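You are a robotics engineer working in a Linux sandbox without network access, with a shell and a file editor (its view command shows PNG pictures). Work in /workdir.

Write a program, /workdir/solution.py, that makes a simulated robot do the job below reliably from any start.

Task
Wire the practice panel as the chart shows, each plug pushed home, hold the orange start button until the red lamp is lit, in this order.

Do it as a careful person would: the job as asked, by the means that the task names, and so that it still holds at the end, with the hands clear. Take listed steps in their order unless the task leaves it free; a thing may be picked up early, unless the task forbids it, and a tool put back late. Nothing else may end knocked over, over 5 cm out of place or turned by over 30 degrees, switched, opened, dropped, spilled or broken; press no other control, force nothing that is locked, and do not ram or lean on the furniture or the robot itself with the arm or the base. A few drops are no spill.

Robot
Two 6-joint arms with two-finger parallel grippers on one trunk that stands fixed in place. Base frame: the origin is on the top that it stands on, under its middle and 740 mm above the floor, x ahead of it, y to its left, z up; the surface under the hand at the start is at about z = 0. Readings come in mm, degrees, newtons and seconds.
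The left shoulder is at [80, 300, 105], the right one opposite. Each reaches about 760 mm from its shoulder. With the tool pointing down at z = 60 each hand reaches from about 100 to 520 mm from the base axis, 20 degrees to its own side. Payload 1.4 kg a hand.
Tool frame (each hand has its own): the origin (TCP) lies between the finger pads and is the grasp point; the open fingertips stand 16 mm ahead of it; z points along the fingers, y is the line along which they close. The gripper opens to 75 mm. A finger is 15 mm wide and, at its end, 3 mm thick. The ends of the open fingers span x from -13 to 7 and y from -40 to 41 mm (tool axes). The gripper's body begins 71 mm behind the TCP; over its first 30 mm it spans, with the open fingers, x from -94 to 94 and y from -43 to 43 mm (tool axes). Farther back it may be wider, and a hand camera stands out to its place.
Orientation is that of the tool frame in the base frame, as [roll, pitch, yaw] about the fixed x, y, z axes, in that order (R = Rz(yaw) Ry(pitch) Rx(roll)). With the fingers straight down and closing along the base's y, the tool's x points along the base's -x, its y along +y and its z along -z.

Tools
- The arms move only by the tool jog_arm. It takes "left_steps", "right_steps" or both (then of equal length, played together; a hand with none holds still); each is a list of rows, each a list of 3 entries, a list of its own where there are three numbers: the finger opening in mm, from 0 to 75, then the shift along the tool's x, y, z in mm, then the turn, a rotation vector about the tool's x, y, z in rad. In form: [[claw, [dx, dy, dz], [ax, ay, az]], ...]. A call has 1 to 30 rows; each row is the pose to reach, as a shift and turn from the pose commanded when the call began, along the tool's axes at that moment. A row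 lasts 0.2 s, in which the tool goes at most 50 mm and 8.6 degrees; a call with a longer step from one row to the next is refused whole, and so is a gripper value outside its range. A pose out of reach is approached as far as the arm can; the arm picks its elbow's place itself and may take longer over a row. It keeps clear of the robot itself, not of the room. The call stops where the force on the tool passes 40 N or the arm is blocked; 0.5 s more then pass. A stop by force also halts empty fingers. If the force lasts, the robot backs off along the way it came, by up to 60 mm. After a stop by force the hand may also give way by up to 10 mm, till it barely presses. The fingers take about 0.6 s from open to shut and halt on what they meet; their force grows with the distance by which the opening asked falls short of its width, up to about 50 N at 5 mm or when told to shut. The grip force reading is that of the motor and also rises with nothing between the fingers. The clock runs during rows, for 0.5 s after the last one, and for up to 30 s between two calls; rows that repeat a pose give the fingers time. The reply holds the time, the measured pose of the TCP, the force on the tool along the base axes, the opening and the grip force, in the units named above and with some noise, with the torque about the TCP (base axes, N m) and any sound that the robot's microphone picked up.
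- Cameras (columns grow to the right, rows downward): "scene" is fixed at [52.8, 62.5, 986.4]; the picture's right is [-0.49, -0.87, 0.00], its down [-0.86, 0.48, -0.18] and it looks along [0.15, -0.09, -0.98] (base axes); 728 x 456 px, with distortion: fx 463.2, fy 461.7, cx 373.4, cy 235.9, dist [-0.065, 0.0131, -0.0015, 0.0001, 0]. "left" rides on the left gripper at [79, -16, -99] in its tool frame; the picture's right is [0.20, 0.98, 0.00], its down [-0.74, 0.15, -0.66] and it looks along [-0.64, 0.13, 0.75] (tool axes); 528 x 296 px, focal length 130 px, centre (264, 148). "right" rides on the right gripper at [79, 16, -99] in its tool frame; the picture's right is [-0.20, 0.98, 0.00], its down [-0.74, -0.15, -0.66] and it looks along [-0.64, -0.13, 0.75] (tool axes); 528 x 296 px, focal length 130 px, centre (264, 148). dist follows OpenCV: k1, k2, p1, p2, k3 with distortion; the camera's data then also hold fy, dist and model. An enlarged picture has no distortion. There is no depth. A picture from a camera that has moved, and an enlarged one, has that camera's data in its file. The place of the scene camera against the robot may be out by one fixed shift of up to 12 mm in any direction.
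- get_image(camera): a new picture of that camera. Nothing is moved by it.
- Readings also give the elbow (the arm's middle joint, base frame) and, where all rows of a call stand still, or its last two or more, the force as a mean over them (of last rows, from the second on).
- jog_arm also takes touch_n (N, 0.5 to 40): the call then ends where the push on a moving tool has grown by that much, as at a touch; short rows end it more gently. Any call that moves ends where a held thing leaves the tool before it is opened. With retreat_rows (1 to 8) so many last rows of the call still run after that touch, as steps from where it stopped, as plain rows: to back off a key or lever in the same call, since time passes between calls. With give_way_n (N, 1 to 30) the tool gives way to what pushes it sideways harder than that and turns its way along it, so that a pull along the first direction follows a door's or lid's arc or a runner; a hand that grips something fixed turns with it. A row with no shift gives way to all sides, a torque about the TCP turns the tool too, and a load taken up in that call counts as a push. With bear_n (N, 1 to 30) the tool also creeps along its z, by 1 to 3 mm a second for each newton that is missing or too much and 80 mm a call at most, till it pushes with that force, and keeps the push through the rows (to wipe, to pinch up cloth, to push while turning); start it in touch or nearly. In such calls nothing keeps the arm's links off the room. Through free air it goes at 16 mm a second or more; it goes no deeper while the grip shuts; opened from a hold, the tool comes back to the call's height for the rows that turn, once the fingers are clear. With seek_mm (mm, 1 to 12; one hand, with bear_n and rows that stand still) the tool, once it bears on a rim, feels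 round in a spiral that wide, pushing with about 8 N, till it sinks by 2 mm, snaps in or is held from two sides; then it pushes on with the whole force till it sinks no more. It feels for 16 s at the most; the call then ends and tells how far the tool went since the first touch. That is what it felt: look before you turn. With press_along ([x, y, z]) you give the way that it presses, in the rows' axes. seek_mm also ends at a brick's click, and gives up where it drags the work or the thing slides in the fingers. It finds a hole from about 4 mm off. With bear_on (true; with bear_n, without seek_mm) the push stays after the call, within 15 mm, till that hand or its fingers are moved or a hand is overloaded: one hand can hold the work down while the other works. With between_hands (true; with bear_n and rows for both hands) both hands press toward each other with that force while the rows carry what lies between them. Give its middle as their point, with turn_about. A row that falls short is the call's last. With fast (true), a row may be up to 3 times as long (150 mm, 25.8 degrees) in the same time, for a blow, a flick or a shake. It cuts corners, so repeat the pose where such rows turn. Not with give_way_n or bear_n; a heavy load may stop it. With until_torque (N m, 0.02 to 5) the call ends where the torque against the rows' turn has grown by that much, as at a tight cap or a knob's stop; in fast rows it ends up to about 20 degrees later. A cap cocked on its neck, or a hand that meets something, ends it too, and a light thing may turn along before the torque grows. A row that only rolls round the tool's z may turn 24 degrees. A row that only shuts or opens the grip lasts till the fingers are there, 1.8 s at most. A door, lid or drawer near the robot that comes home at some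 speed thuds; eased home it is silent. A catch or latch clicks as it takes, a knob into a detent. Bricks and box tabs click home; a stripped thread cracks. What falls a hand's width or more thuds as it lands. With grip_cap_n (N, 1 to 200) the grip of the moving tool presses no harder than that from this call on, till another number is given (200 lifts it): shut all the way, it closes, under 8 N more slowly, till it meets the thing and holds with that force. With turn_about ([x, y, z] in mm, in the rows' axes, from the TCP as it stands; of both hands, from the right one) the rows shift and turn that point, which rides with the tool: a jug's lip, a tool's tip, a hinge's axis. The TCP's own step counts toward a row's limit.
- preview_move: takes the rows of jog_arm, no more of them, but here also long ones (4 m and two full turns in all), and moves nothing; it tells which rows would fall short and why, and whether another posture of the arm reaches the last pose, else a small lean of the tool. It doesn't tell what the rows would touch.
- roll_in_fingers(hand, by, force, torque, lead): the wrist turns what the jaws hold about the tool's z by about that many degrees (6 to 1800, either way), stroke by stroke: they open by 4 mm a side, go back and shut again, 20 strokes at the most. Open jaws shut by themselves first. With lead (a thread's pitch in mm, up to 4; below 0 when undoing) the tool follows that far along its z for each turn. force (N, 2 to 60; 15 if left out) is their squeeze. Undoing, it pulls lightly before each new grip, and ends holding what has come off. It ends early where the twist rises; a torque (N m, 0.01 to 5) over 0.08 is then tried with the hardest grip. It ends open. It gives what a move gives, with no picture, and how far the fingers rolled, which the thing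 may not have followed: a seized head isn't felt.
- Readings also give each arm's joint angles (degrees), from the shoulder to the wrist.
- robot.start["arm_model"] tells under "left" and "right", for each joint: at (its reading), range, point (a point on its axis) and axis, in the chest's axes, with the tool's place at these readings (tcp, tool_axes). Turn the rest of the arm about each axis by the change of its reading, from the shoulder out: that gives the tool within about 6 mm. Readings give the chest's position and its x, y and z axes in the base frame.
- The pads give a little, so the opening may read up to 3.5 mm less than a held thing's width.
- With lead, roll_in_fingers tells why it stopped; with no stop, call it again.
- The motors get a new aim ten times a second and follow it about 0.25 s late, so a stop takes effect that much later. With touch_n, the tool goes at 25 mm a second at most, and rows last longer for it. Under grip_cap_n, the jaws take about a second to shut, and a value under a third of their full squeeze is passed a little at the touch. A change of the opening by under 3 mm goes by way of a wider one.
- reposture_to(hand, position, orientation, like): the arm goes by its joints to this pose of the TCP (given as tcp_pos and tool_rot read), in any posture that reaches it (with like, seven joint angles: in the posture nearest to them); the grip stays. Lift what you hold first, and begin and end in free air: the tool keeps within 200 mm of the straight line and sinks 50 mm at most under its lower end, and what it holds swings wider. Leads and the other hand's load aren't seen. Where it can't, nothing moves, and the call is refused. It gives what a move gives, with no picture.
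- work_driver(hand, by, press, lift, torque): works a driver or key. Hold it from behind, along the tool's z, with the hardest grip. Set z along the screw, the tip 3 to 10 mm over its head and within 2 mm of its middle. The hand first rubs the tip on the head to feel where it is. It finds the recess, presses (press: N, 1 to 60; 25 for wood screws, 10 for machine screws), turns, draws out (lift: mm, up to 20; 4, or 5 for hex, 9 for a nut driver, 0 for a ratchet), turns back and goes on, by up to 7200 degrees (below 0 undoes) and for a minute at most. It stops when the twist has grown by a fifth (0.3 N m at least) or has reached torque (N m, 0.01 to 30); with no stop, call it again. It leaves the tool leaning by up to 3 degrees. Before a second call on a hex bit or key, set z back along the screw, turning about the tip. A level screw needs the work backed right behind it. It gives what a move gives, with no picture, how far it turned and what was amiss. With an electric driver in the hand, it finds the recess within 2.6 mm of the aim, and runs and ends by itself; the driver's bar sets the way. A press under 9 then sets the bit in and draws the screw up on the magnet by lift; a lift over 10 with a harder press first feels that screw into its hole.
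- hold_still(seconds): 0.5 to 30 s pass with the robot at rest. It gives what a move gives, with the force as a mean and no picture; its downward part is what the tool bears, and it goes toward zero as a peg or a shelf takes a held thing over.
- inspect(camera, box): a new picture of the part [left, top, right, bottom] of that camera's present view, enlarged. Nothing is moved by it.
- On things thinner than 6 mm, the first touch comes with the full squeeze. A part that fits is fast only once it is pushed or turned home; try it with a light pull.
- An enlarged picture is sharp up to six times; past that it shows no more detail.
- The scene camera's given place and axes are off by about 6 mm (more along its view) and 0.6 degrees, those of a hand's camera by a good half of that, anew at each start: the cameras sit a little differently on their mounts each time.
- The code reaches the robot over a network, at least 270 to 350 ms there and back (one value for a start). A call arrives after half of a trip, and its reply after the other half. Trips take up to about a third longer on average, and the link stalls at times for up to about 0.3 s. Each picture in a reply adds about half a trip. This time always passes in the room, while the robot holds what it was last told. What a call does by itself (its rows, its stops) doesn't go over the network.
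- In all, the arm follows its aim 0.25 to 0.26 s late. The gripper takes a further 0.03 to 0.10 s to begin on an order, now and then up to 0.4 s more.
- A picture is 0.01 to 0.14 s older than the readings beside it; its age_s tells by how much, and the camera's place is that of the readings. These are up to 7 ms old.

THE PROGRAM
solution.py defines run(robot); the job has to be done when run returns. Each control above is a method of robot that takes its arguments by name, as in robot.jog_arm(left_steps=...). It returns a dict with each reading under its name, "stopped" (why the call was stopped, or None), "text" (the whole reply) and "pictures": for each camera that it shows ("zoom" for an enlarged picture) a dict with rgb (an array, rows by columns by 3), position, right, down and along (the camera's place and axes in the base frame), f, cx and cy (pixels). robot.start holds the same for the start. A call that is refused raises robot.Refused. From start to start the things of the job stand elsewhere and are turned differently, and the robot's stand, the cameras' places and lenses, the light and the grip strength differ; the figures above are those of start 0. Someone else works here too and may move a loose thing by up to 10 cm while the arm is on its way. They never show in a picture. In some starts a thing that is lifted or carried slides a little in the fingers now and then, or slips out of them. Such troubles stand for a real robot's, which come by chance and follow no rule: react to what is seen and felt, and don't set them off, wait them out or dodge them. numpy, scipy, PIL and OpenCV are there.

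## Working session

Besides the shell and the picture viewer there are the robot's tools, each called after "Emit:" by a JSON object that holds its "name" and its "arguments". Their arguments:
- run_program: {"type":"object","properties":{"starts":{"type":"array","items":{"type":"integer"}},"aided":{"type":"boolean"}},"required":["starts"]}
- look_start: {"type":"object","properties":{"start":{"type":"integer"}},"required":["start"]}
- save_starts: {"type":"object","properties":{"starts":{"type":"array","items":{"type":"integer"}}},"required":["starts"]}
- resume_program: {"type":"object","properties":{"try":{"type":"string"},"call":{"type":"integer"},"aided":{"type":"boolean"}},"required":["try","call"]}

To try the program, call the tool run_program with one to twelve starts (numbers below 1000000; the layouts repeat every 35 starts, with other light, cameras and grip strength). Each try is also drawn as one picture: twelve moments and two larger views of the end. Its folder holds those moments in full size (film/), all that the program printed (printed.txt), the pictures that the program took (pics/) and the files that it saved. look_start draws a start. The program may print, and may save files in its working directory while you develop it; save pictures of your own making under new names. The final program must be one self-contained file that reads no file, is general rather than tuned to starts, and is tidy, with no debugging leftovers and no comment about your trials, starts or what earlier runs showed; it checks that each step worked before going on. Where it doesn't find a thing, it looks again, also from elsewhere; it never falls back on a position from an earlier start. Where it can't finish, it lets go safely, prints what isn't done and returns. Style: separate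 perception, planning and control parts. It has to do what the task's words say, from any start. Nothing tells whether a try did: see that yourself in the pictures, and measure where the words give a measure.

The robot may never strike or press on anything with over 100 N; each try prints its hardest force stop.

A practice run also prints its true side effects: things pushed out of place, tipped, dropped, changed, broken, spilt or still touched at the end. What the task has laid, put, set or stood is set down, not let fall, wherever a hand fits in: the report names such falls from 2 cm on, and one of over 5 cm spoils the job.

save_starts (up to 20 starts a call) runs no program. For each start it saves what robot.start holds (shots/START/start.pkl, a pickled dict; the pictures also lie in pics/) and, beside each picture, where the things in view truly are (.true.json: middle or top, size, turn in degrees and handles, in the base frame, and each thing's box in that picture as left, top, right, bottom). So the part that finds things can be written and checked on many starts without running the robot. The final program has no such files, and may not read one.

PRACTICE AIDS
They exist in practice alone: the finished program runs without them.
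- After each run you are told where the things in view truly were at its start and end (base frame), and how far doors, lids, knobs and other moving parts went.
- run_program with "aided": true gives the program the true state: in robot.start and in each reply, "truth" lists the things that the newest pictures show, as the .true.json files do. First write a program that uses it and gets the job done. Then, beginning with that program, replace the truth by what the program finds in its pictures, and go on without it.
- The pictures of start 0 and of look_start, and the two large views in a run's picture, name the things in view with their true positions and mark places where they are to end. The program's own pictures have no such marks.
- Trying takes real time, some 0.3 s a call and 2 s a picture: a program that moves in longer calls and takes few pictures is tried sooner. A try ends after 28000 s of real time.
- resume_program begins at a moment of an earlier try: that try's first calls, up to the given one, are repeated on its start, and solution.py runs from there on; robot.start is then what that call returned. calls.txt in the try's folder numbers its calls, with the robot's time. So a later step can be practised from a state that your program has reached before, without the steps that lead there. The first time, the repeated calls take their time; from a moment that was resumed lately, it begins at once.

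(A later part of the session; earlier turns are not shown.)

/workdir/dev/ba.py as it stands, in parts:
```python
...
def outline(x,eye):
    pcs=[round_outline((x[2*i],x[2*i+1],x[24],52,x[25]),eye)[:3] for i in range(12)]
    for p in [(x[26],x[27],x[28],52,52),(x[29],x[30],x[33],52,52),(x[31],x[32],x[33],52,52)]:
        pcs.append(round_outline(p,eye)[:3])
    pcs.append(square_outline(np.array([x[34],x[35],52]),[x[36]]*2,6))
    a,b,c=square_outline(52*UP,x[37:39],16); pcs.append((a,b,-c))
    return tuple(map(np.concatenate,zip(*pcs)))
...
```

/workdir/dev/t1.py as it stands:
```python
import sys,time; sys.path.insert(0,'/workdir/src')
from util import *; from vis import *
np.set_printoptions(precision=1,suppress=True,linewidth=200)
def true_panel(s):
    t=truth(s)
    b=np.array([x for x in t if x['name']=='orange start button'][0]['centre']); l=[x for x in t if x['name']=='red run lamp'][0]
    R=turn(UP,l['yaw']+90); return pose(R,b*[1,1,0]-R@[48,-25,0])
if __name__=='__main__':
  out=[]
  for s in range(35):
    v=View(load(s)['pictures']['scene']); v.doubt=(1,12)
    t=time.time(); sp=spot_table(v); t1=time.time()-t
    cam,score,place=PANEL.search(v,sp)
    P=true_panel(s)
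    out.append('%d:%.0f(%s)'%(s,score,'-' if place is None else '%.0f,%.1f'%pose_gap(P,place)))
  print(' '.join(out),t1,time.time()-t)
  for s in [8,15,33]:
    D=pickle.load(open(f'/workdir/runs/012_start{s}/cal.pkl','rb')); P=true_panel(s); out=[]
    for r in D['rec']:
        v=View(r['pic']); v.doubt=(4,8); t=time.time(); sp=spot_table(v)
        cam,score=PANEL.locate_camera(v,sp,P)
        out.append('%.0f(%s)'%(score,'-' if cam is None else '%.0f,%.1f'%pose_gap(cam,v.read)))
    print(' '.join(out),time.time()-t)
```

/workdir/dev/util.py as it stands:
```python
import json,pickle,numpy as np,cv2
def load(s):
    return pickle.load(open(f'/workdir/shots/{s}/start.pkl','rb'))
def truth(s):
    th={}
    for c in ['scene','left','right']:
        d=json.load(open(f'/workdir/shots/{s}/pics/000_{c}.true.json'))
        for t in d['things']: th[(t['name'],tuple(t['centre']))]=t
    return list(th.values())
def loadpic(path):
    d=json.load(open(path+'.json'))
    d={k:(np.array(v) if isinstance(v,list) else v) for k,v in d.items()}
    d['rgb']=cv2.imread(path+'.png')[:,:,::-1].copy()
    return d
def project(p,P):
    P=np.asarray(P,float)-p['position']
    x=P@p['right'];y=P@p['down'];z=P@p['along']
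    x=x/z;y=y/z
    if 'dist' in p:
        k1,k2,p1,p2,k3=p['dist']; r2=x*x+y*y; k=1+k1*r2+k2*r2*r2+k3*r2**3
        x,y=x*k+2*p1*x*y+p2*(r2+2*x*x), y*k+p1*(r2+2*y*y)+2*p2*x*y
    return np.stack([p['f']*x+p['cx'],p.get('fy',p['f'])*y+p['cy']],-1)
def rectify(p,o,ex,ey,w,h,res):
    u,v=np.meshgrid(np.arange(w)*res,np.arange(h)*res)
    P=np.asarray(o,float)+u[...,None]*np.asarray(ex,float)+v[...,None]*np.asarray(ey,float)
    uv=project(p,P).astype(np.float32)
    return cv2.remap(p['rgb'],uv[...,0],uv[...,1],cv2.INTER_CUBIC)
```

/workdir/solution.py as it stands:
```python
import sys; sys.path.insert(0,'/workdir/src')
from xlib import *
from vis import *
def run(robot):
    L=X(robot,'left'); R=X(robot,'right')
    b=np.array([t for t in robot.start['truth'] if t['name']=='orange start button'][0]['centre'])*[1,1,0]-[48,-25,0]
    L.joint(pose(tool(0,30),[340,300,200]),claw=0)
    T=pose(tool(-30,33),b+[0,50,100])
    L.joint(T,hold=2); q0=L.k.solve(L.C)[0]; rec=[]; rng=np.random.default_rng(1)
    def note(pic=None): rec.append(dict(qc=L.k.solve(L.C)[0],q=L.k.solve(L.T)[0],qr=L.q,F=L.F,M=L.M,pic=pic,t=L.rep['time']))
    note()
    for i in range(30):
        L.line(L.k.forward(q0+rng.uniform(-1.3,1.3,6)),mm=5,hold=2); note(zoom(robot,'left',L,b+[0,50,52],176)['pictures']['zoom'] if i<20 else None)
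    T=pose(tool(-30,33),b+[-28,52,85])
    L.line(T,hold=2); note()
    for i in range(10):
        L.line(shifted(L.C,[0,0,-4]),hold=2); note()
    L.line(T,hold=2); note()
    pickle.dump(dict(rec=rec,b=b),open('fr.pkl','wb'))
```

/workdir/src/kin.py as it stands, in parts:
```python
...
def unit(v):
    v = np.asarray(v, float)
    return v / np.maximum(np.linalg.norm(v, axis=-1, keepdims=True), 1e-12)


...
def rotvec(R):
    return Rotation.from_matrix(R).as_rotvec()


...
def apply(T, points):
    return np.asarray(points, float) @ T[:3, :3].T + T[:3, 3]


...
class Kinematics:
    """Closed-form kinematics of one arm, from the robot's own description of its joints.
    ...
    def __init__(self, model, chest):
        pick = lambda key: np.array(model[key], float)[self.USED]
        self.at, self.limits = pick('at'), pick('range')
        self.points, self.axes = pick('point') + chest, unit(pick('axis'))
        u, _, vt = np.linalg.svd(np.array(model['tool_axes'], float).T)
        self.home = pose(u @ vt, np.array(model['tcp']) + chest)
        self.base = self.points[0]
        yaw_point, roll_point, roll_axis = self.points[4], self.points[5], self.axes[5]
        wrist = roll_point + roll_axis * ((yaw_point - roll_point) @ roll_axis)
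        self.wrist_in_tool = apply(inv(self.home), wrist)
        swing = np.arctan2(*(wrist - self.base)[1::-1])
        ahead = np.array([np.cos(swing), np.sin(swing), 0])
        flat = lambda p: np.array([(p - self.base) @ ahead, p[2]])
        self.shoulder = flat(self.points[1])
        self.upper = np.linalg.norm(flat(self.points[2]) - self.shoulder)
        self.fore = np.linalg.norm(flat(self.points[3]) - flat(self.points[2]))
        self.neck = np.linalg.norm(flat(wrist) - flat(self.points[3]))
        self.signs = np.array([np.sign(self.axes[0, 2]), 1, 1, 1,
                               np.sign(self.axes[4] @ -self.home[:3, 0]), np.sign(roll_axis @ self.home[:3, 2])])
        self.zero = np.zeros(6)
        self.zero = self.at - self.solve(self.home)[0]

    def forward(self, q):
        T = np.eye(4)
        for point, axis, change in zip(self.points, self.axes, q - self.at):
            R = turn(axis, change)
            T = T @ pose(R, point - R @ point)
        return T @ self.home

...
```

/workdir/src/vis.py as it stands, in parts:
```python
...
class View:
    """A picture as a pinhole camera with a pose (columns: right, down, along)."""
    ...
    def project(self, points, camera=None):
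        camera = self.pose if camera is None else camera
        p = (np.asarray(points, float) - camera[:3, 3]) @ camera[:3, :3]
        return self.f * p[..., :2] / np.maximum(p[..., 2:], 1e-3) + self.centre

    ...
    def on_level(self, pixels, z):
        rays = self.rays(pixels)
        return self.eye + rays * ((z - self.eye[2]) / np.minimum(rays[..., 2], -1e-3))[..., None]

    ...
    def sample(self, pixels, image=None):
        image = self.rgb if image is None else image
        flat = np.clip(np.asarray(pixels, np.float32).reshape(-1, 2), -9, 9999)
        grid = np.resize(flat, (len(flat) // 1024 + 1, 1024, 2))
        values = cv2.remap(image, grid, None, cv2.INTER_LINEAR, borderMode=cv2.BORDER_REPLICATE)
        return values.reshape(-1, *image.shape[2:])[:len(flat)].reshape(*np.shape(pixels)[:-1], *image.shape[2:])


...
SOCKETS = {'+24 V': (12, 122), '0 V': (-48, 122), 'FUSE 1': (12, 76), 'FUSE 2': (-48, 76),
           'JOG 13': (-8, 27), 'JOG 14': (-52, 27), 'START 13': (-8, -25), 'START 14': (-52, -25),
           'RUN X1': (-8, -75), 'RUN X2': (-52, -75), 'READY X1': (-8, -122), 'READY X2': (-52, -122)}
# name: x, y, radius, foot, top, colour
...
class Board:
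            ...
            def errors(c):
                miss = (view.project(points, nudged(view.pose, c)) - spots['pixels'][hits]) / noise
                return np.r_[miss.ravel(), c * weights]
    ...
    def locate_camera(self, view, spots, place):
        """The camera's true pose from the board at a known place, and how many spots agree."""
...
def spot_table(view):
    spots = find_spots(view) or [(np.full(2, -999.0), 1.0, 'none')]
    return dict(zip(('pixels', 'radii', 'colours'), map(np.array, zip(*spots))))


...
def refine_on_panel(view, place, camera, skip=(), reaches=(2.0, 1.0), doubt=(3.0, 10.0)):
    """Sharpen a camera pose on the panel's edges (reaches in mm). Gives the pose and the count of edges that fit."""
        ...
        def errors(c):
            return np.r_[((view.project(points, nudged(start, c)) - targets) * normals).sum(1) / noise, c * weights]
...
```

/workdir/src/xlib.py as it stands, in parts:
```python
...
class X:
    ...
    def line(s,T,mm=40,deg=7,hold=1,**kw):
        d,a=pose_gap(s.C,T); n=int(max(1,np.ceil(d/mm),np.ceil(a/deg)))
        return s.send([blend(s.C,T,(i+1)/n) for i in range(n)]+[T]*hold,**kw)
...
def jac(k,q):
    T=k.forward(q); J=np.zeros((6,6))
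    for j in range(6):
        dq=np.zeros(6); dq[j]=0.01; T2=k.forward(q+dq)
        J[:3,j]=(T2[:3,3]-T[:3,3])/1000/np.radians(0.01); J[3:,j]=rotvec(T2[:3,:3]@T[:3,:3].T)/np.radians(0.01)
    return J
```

```bash
cd /workdir/dev && cat > fr.py <<'E'
from t1 import *
from xlib import jac
import matplotlib; matplotlib.use('Agg')
E
cat > fr.py <<'E'
from t1 import *
from xlib import jac
np.set_printoptions(precision=2)
am=load(8)['arm_model']; k=Kinematics(am['left'],np.array([0,0,105.]))
K=np.array([80,80,80,10,10,10.])
for s in [8,10,15]:
    D=pickle.load(open(f'/workdir/runs/018_start{s}/fr.pkl','rb')); rec=D['rec']; P=true_panel(s)
    qc=np.array([r['qc'] for r in rec]); q=np.array([r['q'] for r in rec]); lag=qc-q; dq=np.diff(q,axis=0)
    print('start',s)
    for sg in (1,-1):
        m=sg*dq[:30]>0.15
        print('  dir',sg,'mean',np.array([lag[1:31][m[:,j],j].mean() for j in range(6)]),'sd',np.array([lag[1:31][m[:,j],j].std() for j in range(6)]))
    est=np.array([np.degrees(-jac(k,r['q']).T@np.r_[r['F'],r['M']]/K) for r in rec])
    print('  wrench-lag: mean',(est-lag)[:31].mean(0),'sd',(est-lag)[:31].std(0))
    if s==8:
      for i in range(31,len(rec)): print('   ',k.forward(q[i])[:3,3].round(1),lag[i],est[i],rec[i]['F'])
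    E=[]
    for r in rec[1:21]:
        v=View(r['pic']); v.doubt=(4,10); cam,sc=PANEL.locate_camera(v,spot_table(v),P); cam,n=refine_on_panel(v,P,cam,doubt=(4,10))
        tip=np.array([0,0,150.]); e=apply(cam,tip)-apply(v.read,tip)
        E.append(np.r_[e,np.degrees(rotvec(cam[:3,:3]@v.read[:3,:3].T)),n,sc])
    E=np.array(E); print('  true-read at tip',E.mean(0),'sd',E.std(0))
    X=np.c_[np.sign(lag[1:21]-lag[1:21].mean(0)),np.ones(20)]; co=np.linalg.lstsq(X,E[:,:6],rcond=None)[0]; print('   resid after play',(E[:,:6]-X@co).std(0)); print(co[:6,:3].T)
E
python fr.py
```

```text
start 8
  dir 1 mean [0.17 0.4  0.27 0.31 0.41 0.3 ] sd [0.15 0.12 0.35 0.26 0.17 0.11]
  dir -1 mean [-0.22 -0.69 -0.46 -0.5  -0.41 -0.3 ] sd [0.11 0.11 0.13 0.2  0.24 0.2 ]
  wrench-lag: mean [ 0.02  0.1  -0.05 -0.12  0.05  0.02] sd [0.24 0.48 0.35 1.56 0.68 0.31]
    [255.6  62.   82.9] [-0.01 -0.5   0.2  -0.41  0.44  0.26] [ 0.12  0.17  0.57  2.84 -0.57  0.07] [ 1.8 -1.2  0.8]
    [256.   62.   79.8] [ 0.07 -0.32  0.18 -0.33  0.5   0.38] [-0.08  0.08  0.63  3.52  0.13 -0.04] [ 1.6 -2.4  0.4]
    [255.9  62.6  77.2] [ 0.11 -0.13  0.35 -0.7   0.47  0.32] [ 0.12  0.48  0.94  3.59 -0.71 -0.04] [ 1.8 -1.3  2.3]
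    [255.8  62.7  77.1] [ 0.08  0.21  0.95 -1.55  0.42  0.32] [-0.13  1.01  1.33  3.03  0.22  0.07] [ 0.2 -0.9  5.2]
    [255.9  62.9  76.9] [ 0.12  0.76  1.29 -2.1   0.42  0.26] [ 0.09  1.6   1.78  2.74 -0.95  0.24] [0.1 0.6 8.3]
    [255.7  63.   76.7] [ 0.1   1.42  1.48 -2.53  0.4   0.25] [-0.26  2.03  1.99  1.51  0.29  0.1 ] [-2.3  1.  10.8]
    [255.9  63.4  76.4] [ 0.15  1.99  1.78 -3.08  0.36  0.28] [-0.16  2.3   1.97 -0.18 -0.29  0.2 ] [-3.2  2.7 12.4]
    [255.6  63.3  76.2] [ 0.14  2.35  2.39 -4.01  0.45  0.28] [-0.1   3.06  2.68  0.41 -1.    0.68] [-3.5  3.7 16.3]
    [255.4  63.1  76. ] [ 0.02  2.79  2.86 -4.76  0.32  0.22] [-0.15  3.56  2.91 -0.79 -0.9   0.49] [-5.  5. 19.]
    [255.1  63.4  75.4] [ 0.    3.47  3.01 -5.26  0.29  0.11] [-0.09  4.05  3.09 -2.24 -1.71  0.8 ] [-6.3  6.9 21.7]
    [255.1  63.7  73. ] [ 0.    3.72  3.2  -5.73  0.25  0.19] [-0.24  4.36  3.35 -2.14 -1.    0.66] [-7.2  7.  23.4]
    [253.9  64.8  83.1] [-0.04  0.57 -0.77 -0.13  0.27  0.15] [ 0.18 -0.14 -0.75 -4.46 -0.8   0.64] [-1.3  3.  -0.4]
  true-read at tip [  5.56  10.25  -9.95   2.24   1.88   1.07 237.45   9.23] sd [0.63 0.76 0.34 0.07 0.05 0.14 5.41 0.42]
   resid after play [0.39 0.47 0.17 0.04 0.03 0.09]
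[[ 0.47 -0.06  0.15  0.1  -0.17  0.18]
 [ 0.6  -0.08  0.07  0.14 -0.24  0.17]
 [-0.03  0.26  0.12  0.09  0.07  0.01]]
start 10
  dir 1 mean [0.18 0.44 0.41 0.45 0.36 0.33] sd [0.12 0.15 0.22 0.37 0.15 0.2 ]
  dir -1 mean [-0.13 -0.69 -0.6  -0.44 -0.27 -0.23] sd [0.13 0.12 0.11 0.32 0.21 0.14]
  wrench-lag: mean [-0.05  0.09 -0.04  0.18 -0.01 -0.07] sd [0.18 0.46 0.28 1.44 0.56 0.26]
  true-read at tip [  1.84   2.75  -3.84   0.88  -0.16   2.05 223.2    8.25] sd [0.54 0.65 0.24 0.05 0.05 0.13 5.52 0.45]
   resid after play [0.26 0.34 0.1  0.03 0.02 0.07]
[[ 0.47  0.03  0.06  0.09 -0.16 -0.02]
 [ 0.52  0.01  0.03  0.01 -0.15  0.01]
 [-0.05  0.23  0.07  0.02 -0.03 -0.04]]
start 15
  dir 1 mean [0.2  0.37 0.18 0.43 0.23 0.36] sd [0.1  0.26 0.4  0.29 0.17 0.09]
  dir -1 mean [-0.22 -0.89 -0.25 -0.47 -0.43 -0.39] sd [0.09 0.14 0.34 0.36 0.15 0.11]
  wrench-lag: mean [ 0.01  0.1   0.03  0.15  0.21 -0.02] sd [0.18 0.49 0.25 1.56 0.71 0.34]
  true-read at tip [  0.42  18.34  -8.91   4.64   2.69  -1.02 246.4    9.75] sd [0.71 0.9  0.53 0.08 0.08 0.14 3.02 0.5 ]
   resid after play [0.39 0.43 0.31 0.05 0.06 0.06]
[[ 0.45  0.06  0.18 -0.17 -0.35  0.05]
 [ 0.56  0.02  0.21 -0.28 -0.51  0.07]
 [ 0.05  0.41  0.12  0.14  0.04 -0.03]]
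```

```bash
cd /workdir/dev && cat > shp.py <<'E'
from t1 import *
P=true_panel(34)
outs=[]
for f,S in [('010_start34/pics/048_zoom',[12,76]),('010_start34/pics/045_zoom',[12,76]),('010_start34/pics/041_zoom',[12,76])]:
    v=View(loadpic('/workdir/runs/'+f)); v.doubt=(4,10); cam,sc=PANEL.locate_camera(v,spot_table(v),P); cam,n=refine_on_panel(v,P,cam,skip=['FUSE 1'],doubt=(4,10)); v.pose=cam
    o=apply(P,[*S,0]); nrm=unit(np.cross(UP,o-v.eye)); print(sc,n,np.degrees(np.arcsin(unit(v.eye-o-[0,0,70])[2])))
    u,z=np.meshgrid(np.arange(-15,15,0.1),np.arange(110,45,-0.1))
    im=np.ascontiguousarray(v.sample(v.project(o+u[...,None]*nrm+z[...,None]*UP)))
    for zz in range(45,111,5): cv2.line(im,(0,int((110-zz)*10)),(25,int((110-zz)*10)),(255,0,255)); cv2.putText(im,str(zz),(28,int((110-zz)*10)+4),0,0.4,(255,0,255))
    outs.append(im)
v=View(loadpic('/workdir/runs/006_start34/pics/008_zoom'))
c=v.on_level(np.array([[88.,155.]])*v.size[0]/500,6)[0]; print(c)
im=cv2.resize(v.rgb[:, :v.size[0]//3],None,fx=650/v.size[1],fy=650/v.size[1],interpolation=cv2.INTER_CUBIC)[::-1,::-1]
im=cv2.resize(v.rgb[:, -v.size[0]//3:],None,fx=650/v.size[1],fy=650/v.size[1],interpolation=cv2.INTER_CUBIC)[::-1,::-1]
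outs.append(im[:650]); print(v.size,v.f)
cv2.imwrite('v.png',np.hstack(outs)[:,:,::-1])
E
python shp.py
```

```text
4.731897022559686 99 26.303675944154765
5.667212467625012 134 26.297505648033994
6.637606067748436 145 26.313405177385068
[242.4 261.    6. ]
[528 296] 518.7
```

View /workdir/dev/v.png

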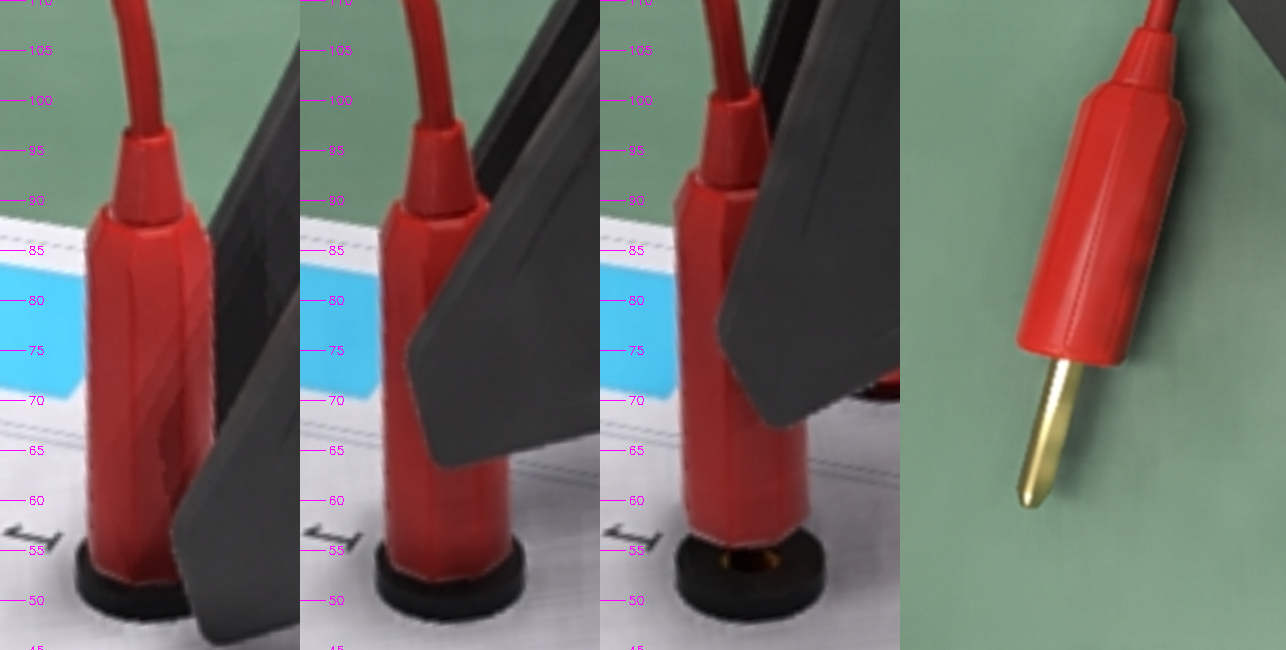

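```bash
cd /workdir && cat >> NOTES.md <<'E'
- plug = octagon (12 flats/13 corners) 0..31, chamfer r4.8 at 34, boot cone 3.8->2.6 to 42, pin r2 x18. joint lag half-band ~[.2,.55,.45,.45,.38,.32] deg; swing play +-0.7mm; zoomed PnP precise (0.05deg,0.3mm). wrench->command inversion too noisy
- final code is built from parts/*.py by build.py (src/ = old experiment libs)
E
mkdir -p parts && cat > parts/a_geometry.py <<'E'
"""Wire the practice panel as its chart shows, then hold START until the RUN lamp is lit.

Every plug is picked from above, turned in the fingers against the panel's edge until it points
nearly along them, steered over its socket by the hand's camera and pushed home.

The parts are: geometry, models of the things and the robot, perception, planning, control, the job.
Lengths are in mm, angles in degrees. All places are in the panel's frame: the origin is on the table
under the panel's middle, x points away from the operator, y to the left and z up.
"""
from dataclasses import dataclass, field

import cv2
import numpy as np
from scipy.optimize import least_squares
from scipy.spatial.transform import Rotation

# ======================================================================================================
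# Geometry
# ======================================================================================================

UP = np.array([0.0, 0.0, 1.0])
IDENTITY = np.eye(4)


def unit(v):
    v = np.asarray(v, float)
    return v / np.maximum(np.linalg.norm(v, axis=-1, keepdims=True), 1e-12)


def length(v):
    return np.linalg.norm(v, axis=-1)


def heading(degrees):
    """Level unit vectors."""
    angle = np.radians(degrees)
    return np.stack([np.cos(angle), np.sin(angle), 0 * angle], -1)


def bearing(v):
    return np.degrees(np.arctan2(v[..., 1], v[..., 0]))


def angle_between(a, b):
    return np.degrees(np.arccos(np.clip((unit(a) * unit(b)).sum(-1), -1, 1)))


def turn(axis, degrees):
    """Rotation matrices about one axis."""
    cross = np.cross(np.eye(3), unit(axis))
    angle = np.radians(degrees)[..., None, None]
    return np.eye(3) + np.sin(angle) * cross + (1 - np.cos(angle)) * cross @ cross


def rotvec(R):
    return Rotation.from_matrix(R).as_rotvec(degrees=True)


def from_rotvec(v):
    return Rotation.from_rotvec(v, degrees=True).as_matrix()


def turn_onto(a, b):
    """The least rotation that takes direction a to direction b."""
    return from_rotvec(unit(np.cross(a, b)) * angle_between(a, b))


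def pose(R, p):
    T = np.zeros(np.broadcast_shapes(np.shape(R)[:-2], np.shape(p)[:-1]) + (4, 4))
    T[..., :3, :3], T[..., :3, 3], T[..., 3, 3] = R, p, 1
    return T


def frame(z, y, origin):
    """The pose with the given z axis whose y axis is nearest to the given one."""
    z, x = unit(z), unit(np.cross(y, z))
    return pose(np.stack(np.broadcast_arrays(x, np.cross(z, x), z), -1), origin)


def inv(T):
    return np.linalg.inv(T)


def apply(T, points):
    """Points moved by one pose, or by each pose of a stack."""
    points = np.asarray(points, float)
    shift = T[..., :3, 3] if points.ndim == 1 or T.ndim == 2 else T[..., None, :3, 3]
    return points @ np.swapaxes(T[..., :3, :3], -1, -2) + shift


def shifted(T, offset):
    return pose(T[..., :3, :3], T[..., :3, 3] + np.asarray(offset, float))


def nudged(T, change):
    """T turned about its own origin by the rotation vector change[:3] and shifted by change[3:]."""
    return pose(from_rotvec(change[:3]) @ T[:3, :3], T[:3, 3] + change[3:])


def change_between(A, B):
    """The change for which nudged(A, change) is B."""
    return np.concatenate([rotvec(B[..., :3, :3] @ np.swapaxes(A[..., :3, :3], -1, -2)),
                           B[..., :3, 3] - A[..., :3, 3]], -1)


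def placed(R, local, world):
    """The pose with rotation R that brings a point of its own frame to a point of the world."""
    return pose(R, world - R @ local)


def nearest_rotation(columns):
    u, _, vt = np.linalg.svd(np.array(columns, float).T)
    return u @ vt


def segment_distance(points, a, b):
    share = np.clip((points - a) @ (b - a) / ((b - a) @ (b - a)), 0, 1)
    return length(points - a - share[..., None] * (b - a))


def box_distance(points, low, high):
    out = np.maximum(np.asarray(low) - points, points - np.asarray(high))
    return length(np.maximum(out, 0)) + np.minimum(out.max(-1), 0)
E
cat > parts/b_models.py <<'E'
# ======================================================================================================
# Models of the things and the robot
# ======================================================================================================

PANEL_HALF, PANEL_TOP = np.array([85.0, 150.0]), 52.0
SOCKET_TOP, SOCKET_RADIUS = 54.5, 7.5
SOCKETS = {'+24 V': (12, 122), '0 V': (-48, 122), 'FUSE 1': (12, 76), 'FUSE 2': (-48, 76),
           'JOG 13': (-8, 27), 'JOG 14': (-52, 27), 'START 13': (-8, -25), 'START 14': (-52, -25),
           'RUN X1': (-8, -75), 'RUN X2': (-52, -75), 'READY X1': (-8, -122), 'READY X2': (-52, -122)}
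# name: x, y, radius, foot, top, colour
FITTINGS = {'FUSE': (48, 76, 8, 52, 62, 'dark'), 'JOG': (48, 27, 13.5, 58, 66, 'orange'),
            'START': (48, -25, 13.5, 58, 66, 'orange'), 'RUN': (48, -75, 14.2, 52, 62, 'red'),
            'READY': (48, -122, 14.2, 52, 62, 'green'), 'SUPPLY': (48, 122, 17, 52, 52, 'cyan')}
ROUND_PARTS = {name: (x, y, SOCKET_RADIUS, PANEL_TOP, SOCKET_TOP, {'+24 V': 'red', '0 V': 'blue'}.get(name, 'dark'))
               for name, (x, y) in SOCKETS.items()} | FITTINGS
LEAD_COLOURS, LEAD_LENGTH = ('red', 'yellow', 'green', 'blue'), 350.0

# The chart leans on a stand and shows the panel enlarged. Its origin is the middle of its lower edge.
CHART_SCALE, CHART_MIDDLE, CHART_SIZE = 1.26, 156.0, np.array([195.0, 420.0, 268.0])
CHART_SLOPE = np.array([np.cos(np.radians(61.5)), 0, np.sin(np.radians(61.5))])
CHART_NORMAL = np.cross([0, 1, 0], -CHART_SLOPE)

# A plug's origin is where the pin leaves the body; z runs along the pin and y stands on a flat of the body.
PIN_LENGTH, BODY_LENGTH, PLUG_RADIUS, BOOT_END = 18.0, 34.0, 6.0, 42.0
PIN_TIP = np.array([0, 0, PIN_LENGTH])

# Where a plug picked off the table lies between the pads (tool frame), and how far behind its origin.
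PINCH, HOLD_BACK, FINGER_TIP = np.array([-1.0, 0, 10.5]), 23.0, 16.0


def top_of(name):
    x, y, _, _, top, _ = ROUND_PARTS[name]
    return np.array([x, y, top], float)


def on_chart(x, y):
    return (CHART_MIDDLE + CHART_SCALE * x) * CHART_SLOPE + [0, CHART_SCALE * y, 0]


def seated_plug(socket):
    return frame(-UP, [0, 1, 0], top_of(socket))


def lathe(profile, sides):
    """Corners of a many-sided solid of revolution from (z, radius across the flats) pairs."""
    ring = heading((np.arange(sides) + 0.5) * 360 / sides) / np.cos(np.pi / sides)
    return np.concatenate([radius * ring + z * UP for z, radius in profile])


PLUG_PARTS = {'body': lathe([(0, 6), (-31, 6), (-BODY_LENGTH, 4.7)], 8),
              'boot': lathe([(-BODY_LENGTH, 3.7), (-BOOT_END, 2.5)], 12),
              'pin': lathe([(0, 2), (15.5, 2), (PIN_LENGTH, 0.8)], 12)}


class Kinematics:
    """Closed-form kinematics of one arm in the robot's frame, from the robot's description of its joints.

    The joints are swing, shoulder, elbow, wrist pitch, wrist yaw and roll."""

    USED = [0, 1, 3, 4, 5, 6]

    def __init__(self, description, chest):
        self.at, self.limits, points, axes = (np.array(description[key], float)[self.USED]
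                                              for key in ('at', 'range', 'point', 'axis'))
        self.points, self.axes = points + chest, unit(axes)
        self.home = pose(nearest_rotation(description['tool_axes']), np.array(description['tcp']) + chest)
        self.foot = self.points[0] * [1, 1, 0]
        wrist = self.points[5] + self.axes[5] * ((self.points[4] - self.points[5]) @ self.axes[5])
        self.wrist_in_tool = apply(inv(self.home), wrist)
        chain = (np.array([*self.points[1:4], wrist]) - self.foot) @ np.array([heading(bearing(wrist - self.foot)), UP]).T
        self.shoulder = chain[0]
        self.upper, self.fore, self.neck = length(np.diff(chain, axis=0))
        self.signs = np.sign([self.axes[0, 2], 1, 1, 1, self.axes[4] @ -self.home[:3, 0], self.axes[5] @ self.home[:3, 2]])
        self.zero = np.zeros(6)
        self.zero = self.at - self.solve(self.home)[0]

    def links(self, q):
        """How the joint angles (..., 6) move each link from where the description has it."""
        T, moves = IDENTITY, []
        for point, axis, change in zip(self.points, self.axes, np.moveaxis(q - self.at, -1, 0)):
            T = T @ placed(turn(axis, change), point, point)
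            moves.append(T)
        return moves

    def forward(self, q):
        return self.links(q)[-1] @ self.home

    def skeleton(self, q):
        """The shoulder, the elbow, the forearm's end and the wrist."""
        moves = self.links(q)
        return np.stack([apply(moves[0], self.points[1]), apply(moves[1], self.points[2]), apply(moves[2], self.points[3]),
                         apply(moves[5] @ self.home, self.wrist_in_tool)], -2)

    def solve(self, T):
        """Joint angles for tool poses (..., 4, 4), and how far they keep from the arm's limits."""
        wrist = apply(T, self.wrist_in_tool) - self.foot
        ahead = heading(bearing(wrist))
        x, y, z = (T[..., :3, k] for k in range(3))
        x_left, y_left, z_left = ((axis * np.cross(UP, ahead)).sum(-1) for axis in (x, y, z))
        pitch = np.arctan2((z * ahead).sum(-1), z[..., 2]) % (2 * np.pi)
        out = length(wrist[..., :2]) - self.neck * np.sin(pitch) - self.shoulder[0]
        up = wrist[..., 2] - self.neck * np.cos(pitch) - self.shoulder[1]
        span = np.hypot(out, up)

        def corner(a, b, c):
            return np.arccos(np.clip((a * a + b * b - c * c) / (2 * a * b), -1, 1))
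        shoulder = np.arctan2(out, up) - corner(self.upper, span, self.fore)
        elbow = np.pi - corner(self.upper, self.fore, span)
        angles = [np.radians(bearing(wrist)), shoulder, elbow, pitch - shoulder - elbow,
                  np.arcsin(np.clip(z_left, -1, 1)), np.arctan2(x_left, y_left)]
        q = np.degrees(np.stack(angles, -1)) * self.signs + self.zero
        return q, np.minimum(self.margin(q), self.upper + self.fore - 3 - span)

    def margin(self, q):
        return np.minimum(q - self.limits[:, 0], self.limits[:, 1] - q).min(-1)


class ArmModel:
    """Where a hand and its camera truly are for given joint readings.

    It learns joint offsets, the foot's place and the camera's seat from sightings of the panel. What is
    left over at the latest sighting is kept as a fix for the moves close by."""

    SPREAD = np.r_[3, 3, 3, 3, 3, 3, 15, 15, 3, 0.35, 0.35, 0.35, 2, 2, 2]
    SCATTER = np.r_[0.35, 0.35, 0.35, 2, 2, 2]

    def __init__(self, kinematics, robot_pose, camera_seat):
        self.kinematics, self.robot_pose, self.drawn_seat = kinematics, robot_pose, camera_seat
        self.errors, self.fix, self.sightings = np.zeros(15), IDENTITY, []

    @property
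    def base(self):
        return self.fix @ shifted(self.robot_pose, self.errors[6:9])

    @property
    def foot(self):
        return apply(self.base, self.kinematics.foot)

    @property
    def seat(self):
        return nudged(self.drawn_seat, self.errors[9:])

    def tool(self, q):
        return self.base @ self.kinematics.forward(q + self.errors[:6])

    def camera(self, q):
        return self.tool(q) @ self.seat

    def skeleton(self, q):
        return apply(self.base, self.kinematics.skeleton(q + self.errors[:6]))

    def solve(self, T):
        true, margin = self.kinematics.solve(inv(self.base) @ T)
        q = true - self.errors[:6]
        return q, np.minimum(margin + 2, self.kinematics.margin(q))

    def learn(self, q, camera):
        self.sightings = [(p, c) for p, c in self.sightings if np.abs(p - q).max() > 8] + [(q, camera)]
        joints, cameras = map(np.array, zip(*self.sightings))
        self.fix = IDENTITY

        def misfit(errors):
            self.errors = errors
            return np.r_[(change_between(self.camera(joints), cameras) / self.SCATTER).ravel(), errors / self.SPREAD]
        self.errors = least_squares(misfit, self.errors, loss='soft_l1', f_scale=2, x_scale=self.SPREAD, max_nfev=12).x
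        self.fix = camera @ inv(self.camera(q))
E
cat > parts/c_pictures.py <<'E'
# ======================================================================================================
# Perception: pictures, spots and edges
# ======================================================================================================

CIRCLE = heading(np.arange(16) * 22.5)[:, :2]


def camera_pose(picture):
    return pose(nearest_rotation([picture[key] for key in ('right', 'down', 'along')]), picture['position'])


class View:
    """A picture as a pinhole camera. Its pose (axes: right, down, along) is in doubt by (degrees, mm)."""

    def __init__(self, picture, camera, doubt):
        self.rgb = np.ascontiguousarray(picture['rgb'], np.uint8)
        self.f = float(picture['f'])
        self.centre = np.array([picture['cx'], picture['cy']], float) - 0.5
        self.size = np.array(self.rgb.shape[1::-1])
        self.pose, self.doubt = camera, np.repeat(doubt, 3)
        if 'dist' in picture:
            bent, straight = (np.array([[self.f, 0, self.centre[0]], [0, fy, self.centre[1]], [0, 0, 1]])
                              for fy in (picture['fy'], self.f))
            self.rgb = cv2.undistort(self.rgb, bent, np.array(picture['dist']), None, straight)

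    @property
    def eye(self):
        return self.pose[:3, 3]

    def project(self, points, camera=None):
        camera = self.pose if camera is None else camera
        p = (np.asarray(points, float) - camera[:3, 3]) @ camera[:3, :3]
        return self.f * p[..., :2] / np.maximum(p[..., 2:], 1e-3) + self.centre

    def rays(self, pixels):
        xy = (np.asarray(pixels, float) - self.centre) / self.f
        return unit(np.concatenate([xy, np.ones_like(xy[..., :1])], -1)) @ self.pose[:3, :3].T

    def on_level(self, pixels, z):
        rays = self.rays(pixels)
        return self.eye + rays * ((z - self.eye[2]) / np.minimum(rays[..., 2], -1e-3))[..., None]

    def scale_at(self, point):
        """Pixels to the millimetre."""
        return self.f / max((point - self.eye) @ self.pose[:3, 2], 20)

    def shows(self, pixels, border=1):
        return ((pixels >= border) & (pixels <= self.size - 1 - border)).all(-1)

    def sample(self, pixels, image=None):
        image = self.rgb if image is None else image
        flat = np.clip(np.asarray(pixels, np.float32).reshape(-1, 2), -9, 9999)
        grid = np.resize(flat, (len(flat) // 1024 + 1, 1024, 2))
        values = cv2.remap(image, grid, None, cv2.INTER_LINEAR, borderMode=cv2.BORDER_REPLICATE)
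        return values.reshape(-1, *image.shape[2:])[:len(flat)].reshape(np.shape(pixels)[:-1] + image.shape[2:])

    def mask(self, points):
        """The pixels that the convex hull of the points covers."""
        covered = np.zeros(self.rgb.shape[:2], np.uint8)
        pairs = (points[:, None] + np.linspace(0, 1, 9)[:, None, None, None] * (points - points[:, None])).reshape(-1, 3)
        pairs = pairs[(pairs - self.eye) @ self.pose[:3, 2] > 10]
        if len(pairs):
            cv2.fillConvexPoly(covered, cv2.convexHull(np.clip(self.project(pairs), -2e4, 2e4).astype(np.int32)), 1)
        return covered > 0


def colour_name(rgb, white):
    r, g, b = np.asarray(rgb, float) / np.maximum(white, 1)
    top, low = max(r, g, b), min(r, g, b)
    if top - low < 0.14 or top - low < 0.3 * top:
        return 'dark' if top < 0.75 else 'white'
    hue = np.degrees(np.arctan2(np.sqrt(3) * (g - b), 2 * r - g - b)) % 360
    names = [(13, 'red'), (37, 'orange'), (75, 'yellow'), (175, 'green'), (207, 'cyan'), (290, 'blue'), (361, 'red')]
    return next(name for limit, name in names if hue < limit)


@dataclass
class Spots:
    pixels: np.ndarray
    radii: np.ndarray
    colours: np.ndarray


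def find_spots(view):
    """Compact dark or coloured spots on a white ground."""
    grey = view.rgb.min(2)
    found = []
    for level in range(36, 215, 16):
        for contour in cv2.findContours((grey < level).astype(np.uint8), cv2.RETR_LIST, cv2.CHAIN_APPROX_NONE)[0]:
            if not 6 <= len(contour) <= 900 or cv2.contourArea(contour, True) > 0:
                continue
            x, y, w, h = cv2.boundingRect(contour)
            if x == 0 or y == 0 or x + w >= view.size[0] or y + h >= view.size[1] or min(w, h) < 2:
                continue
            m = cv2.moments(cv2.drawContours(np.zeros((h, w), np.uint8), [contour - [x, y]], 0, 1, -1), True)
            spread = np.array([[m['mu20'], m['mu11']], [m['mu11'], m['mu02']]]) / m['m00'] + np.eye(2) / 12
            values, axes = np.linalg.eigh(spread)
            radii = 2 * np.sqrt(values)
            if m['m00'] < 0.9 * np.pi * radii.prod() or radii[1] > 6 * radii[0]:
                continue
            middle = np.array([x + m['m10'] / m['m00'], y + m['m01'] / m['m00']])
            outside = view.sample(middle + (CIRCLE * (1.3 * radii + 1.5)) @ axes.T).astype(float)
            inside = np.median(view.sample(middle + (CIRCLE * 0.62 * radii) @ axes.T), 0)
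            white = np.median(outside[np.argsort(outside.min(1))[len(CIRCLE) // 3:]], 0)
            if white.min() >= 0.78 * white.max() and inside.min() <= 0.72 * white.min():
                off_level = abs(level - (inside.min() + white.min()) / 2)
                found.append((off_level, middle, np.sqrt(radii.prod()), colour_name(inside, white)))
    spots = [(np.full(2, -999.0), 1.0, 'none')]
    for _, middle, radius, name in sorted(found, key=lambda spot: spot[0]):
        if all(np.hypot(*(middle - other)) > 0.7 * min(radius, r) + 0.5 or max(radius, r) > 1.8 * min(radius, r)
               for other, r, _ in spots):
            spots.append((middle, radius, name))
    return Spots(*map(np.array, zip(*spots)))


def profiles(view, image, pixels, normals, steps):
    along = np.stack([-normals[:, 1], normals[:, 0]], 1)
    lines = pixels[:, None] + steps[:, None] * normals[:, None]
    return sum(view.sample(lines + k * along[:, None], image) for k in (-0.7, 0, 0.7)) / 3


def steepest(rise, offsets):
    """The offset of each row's peak, near ones preferred, and its height (0 where there is none)."""
    best = (rise[:, 1:-1] * (1 - 0.4 * (offsets[1:-1] / offsets[-1]) ** 2)).argmax(1) + 1
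    before, peak, after = (rise[np.arange(len(best)), best + k] for k in (-1, 0, 1))
    fraction = np.clip(0.5 * (after - before) / np.maximum(2 * peak - before - after, 1e-6), -1, 1)
    return offsets[best] + 0.5 * fraction, peak * ((peak >= before) & (peak >= after))


def find_edges(view, image, pixels, normals, reach):
    """Where the image rises most steeply along each normal within reach pixels, and by how much."""
    steps = np.arange(-reach - 1.5, reach + 1.75, 0.5)
    profile = profiles(view, image, pixels, normals, steps)
    offsets, heights = steepest(profile[:, 4:] - profile[:, :-4], steps[2:-2])
    return pixels + offsets[:, None] * normals, heights * view.shows(pixels, 2)


def centre_edges(view, pixels, normals):
    """Edges moved to where the colour changes fastest, which does not favour the darker side."""
    steps = np.arange(-3, 3.25, 0.5)
    profile = profiles(view, view.rgb.astype(np.float32), pixels, normals, steps)
    mix = (profile * unit(profile[:, -1] - profile[:, 0])[:, None]).sum(-1)
    offsets, heights = steepest(mix[:, 4:] - mix[:, :-4], steps[2:-2])
    return pixels + (offsets * (heights > 0))[:, None] * normals
E
cat > parts/d_panel.py <<'E'
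# ======================================================================================================
# Perception: the panel and the chart
# ======================================================================================================


class Board:
    """A flat pattern of spots: their places in its own frame, radii and colours, and its face's normal."""

    def __init__(self, points, radii, colours, normal):
        self.points, self.radii = np.array(points, float), np.array(radii, float)
        self.colours, self.normal = np.array(colours), normal

    def match(self, view, spots, place, camera, slack):
        """Parts and spots that agree in colour, size and place (slack in mm at the board), and a score."""
        points = apply(place, self.points)
        local = apply(inv(camera), points)
        seen = unit(np.c_[(spots.pixels - view.centre) / view.f, np.ones(len(spots.radii))])
        miss = length(unit(local)[:, None] - seen) * length(local)[:, None]
        slant = np.abs(unit(points - camera[:3, 3]) @ (place[:3, :3] @ self.normal))
        radii = self.radii * view.f / length(local) * np.sqrt((slant + 0.15) / np.maximum(unit(local)[:, 2], 0.1) ** 3)
        ratio = (spots.radii + 0.5) / (radii[:, None] + 0.5)
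        miss[(self.colours[:, None] != spots.colours) | (ratio < 0.62) | (ratio > 1.45)] = np.inf
        nearest = miss.argmin(1)
        parts = np.flatnonzero((miss.min(1) < slack) & (miss.argmin(0)[nearest] == np.arange(len(points))))
        return parts, nearest[parts], float(np.sum(1 - 0.6 * miss[parts, nearest[parts]] / slack))

    def fit_camera(self, view, spots, place, camera, doubt):
        """The camera pose that explains the spots best, near the view's own; and its score."""
        change = change_between(view.pose, camera)
        for slack in (15, 9):
            parts, hits, _ = self.match(view, spots, place, nudged(view.pose, change), slack)
            points, noise = apply(place, self.points[parts]), 0.3 + 0.04 * spots.radii[hits, None]

            def misfit(c):
                return np.r_[((view.project(points, nudged(view.pose, c)) - spots.pixels[hits]) / noise).ravel(), c / doubt]
            change = least_squares(misfit, change, loss='soft_l1', x_scale=doubt, max_nfev=25).x
        camera = nudged(view.pose, change)
        return camera, self.match(view, spots, place, camera, 6)[2]

    def search(self, view, spots, doubt):
        """Where the board stands on the table: its place, the camera pose that goes with it, and a score."""
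        options = [(i, view.on_level(spots.pixels[j], self.points[i, 2]) * [1, 1, 0])
                   for i, j in zip(*np.nonzero(self.colours[:, None] == spots.colours)) if self.colours[i] != 'dark']
        places = []
        for n, (i, p) in enumerate(options):
            for k, q in options[:n]:
                a, b = self.points[[i, k]] * [1, 1, 0]
                if length(b - a) > 40 and 0.82 < length(q - p) / length(b - a) < 1.2:
                    places.append(placed(turn(UP, bearing(q - p) - bearing(b - a)), (a + b) / 2, (p + q) / 2))
        places.sort(key=lambda place: -self.match(view, spots, place, view.pose, 15)[2])
        results = [(place, *self.fit_camera(view, spots, place, view.pose, doubt)) for place in places[:4]]
        return max(results, key=lambda result: result[2], default=(None, None, 0))

    def locate_camera(self, view, spots):
        """The camera's true pose from the board at the origin, and a score."""
        distances = length(self.points - view.eye)
        drawn, seen = unit(self.points - view.eye), view.rays(spots.pixels)
        near = length(drawn[:, None] - seen) < (10 + view.doubt[3]) / distances[:, None] + 2.5 * np.radians(view.doubt[0])
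        cameras = [nudged(view.pose, np.r_[np.degrees(np.cross(seen[j], drawn[i])), 0, 0, 0])
                   for i, j in zip(*np.nonzero(near & (self.colours[:, None] == spots.colours)))]
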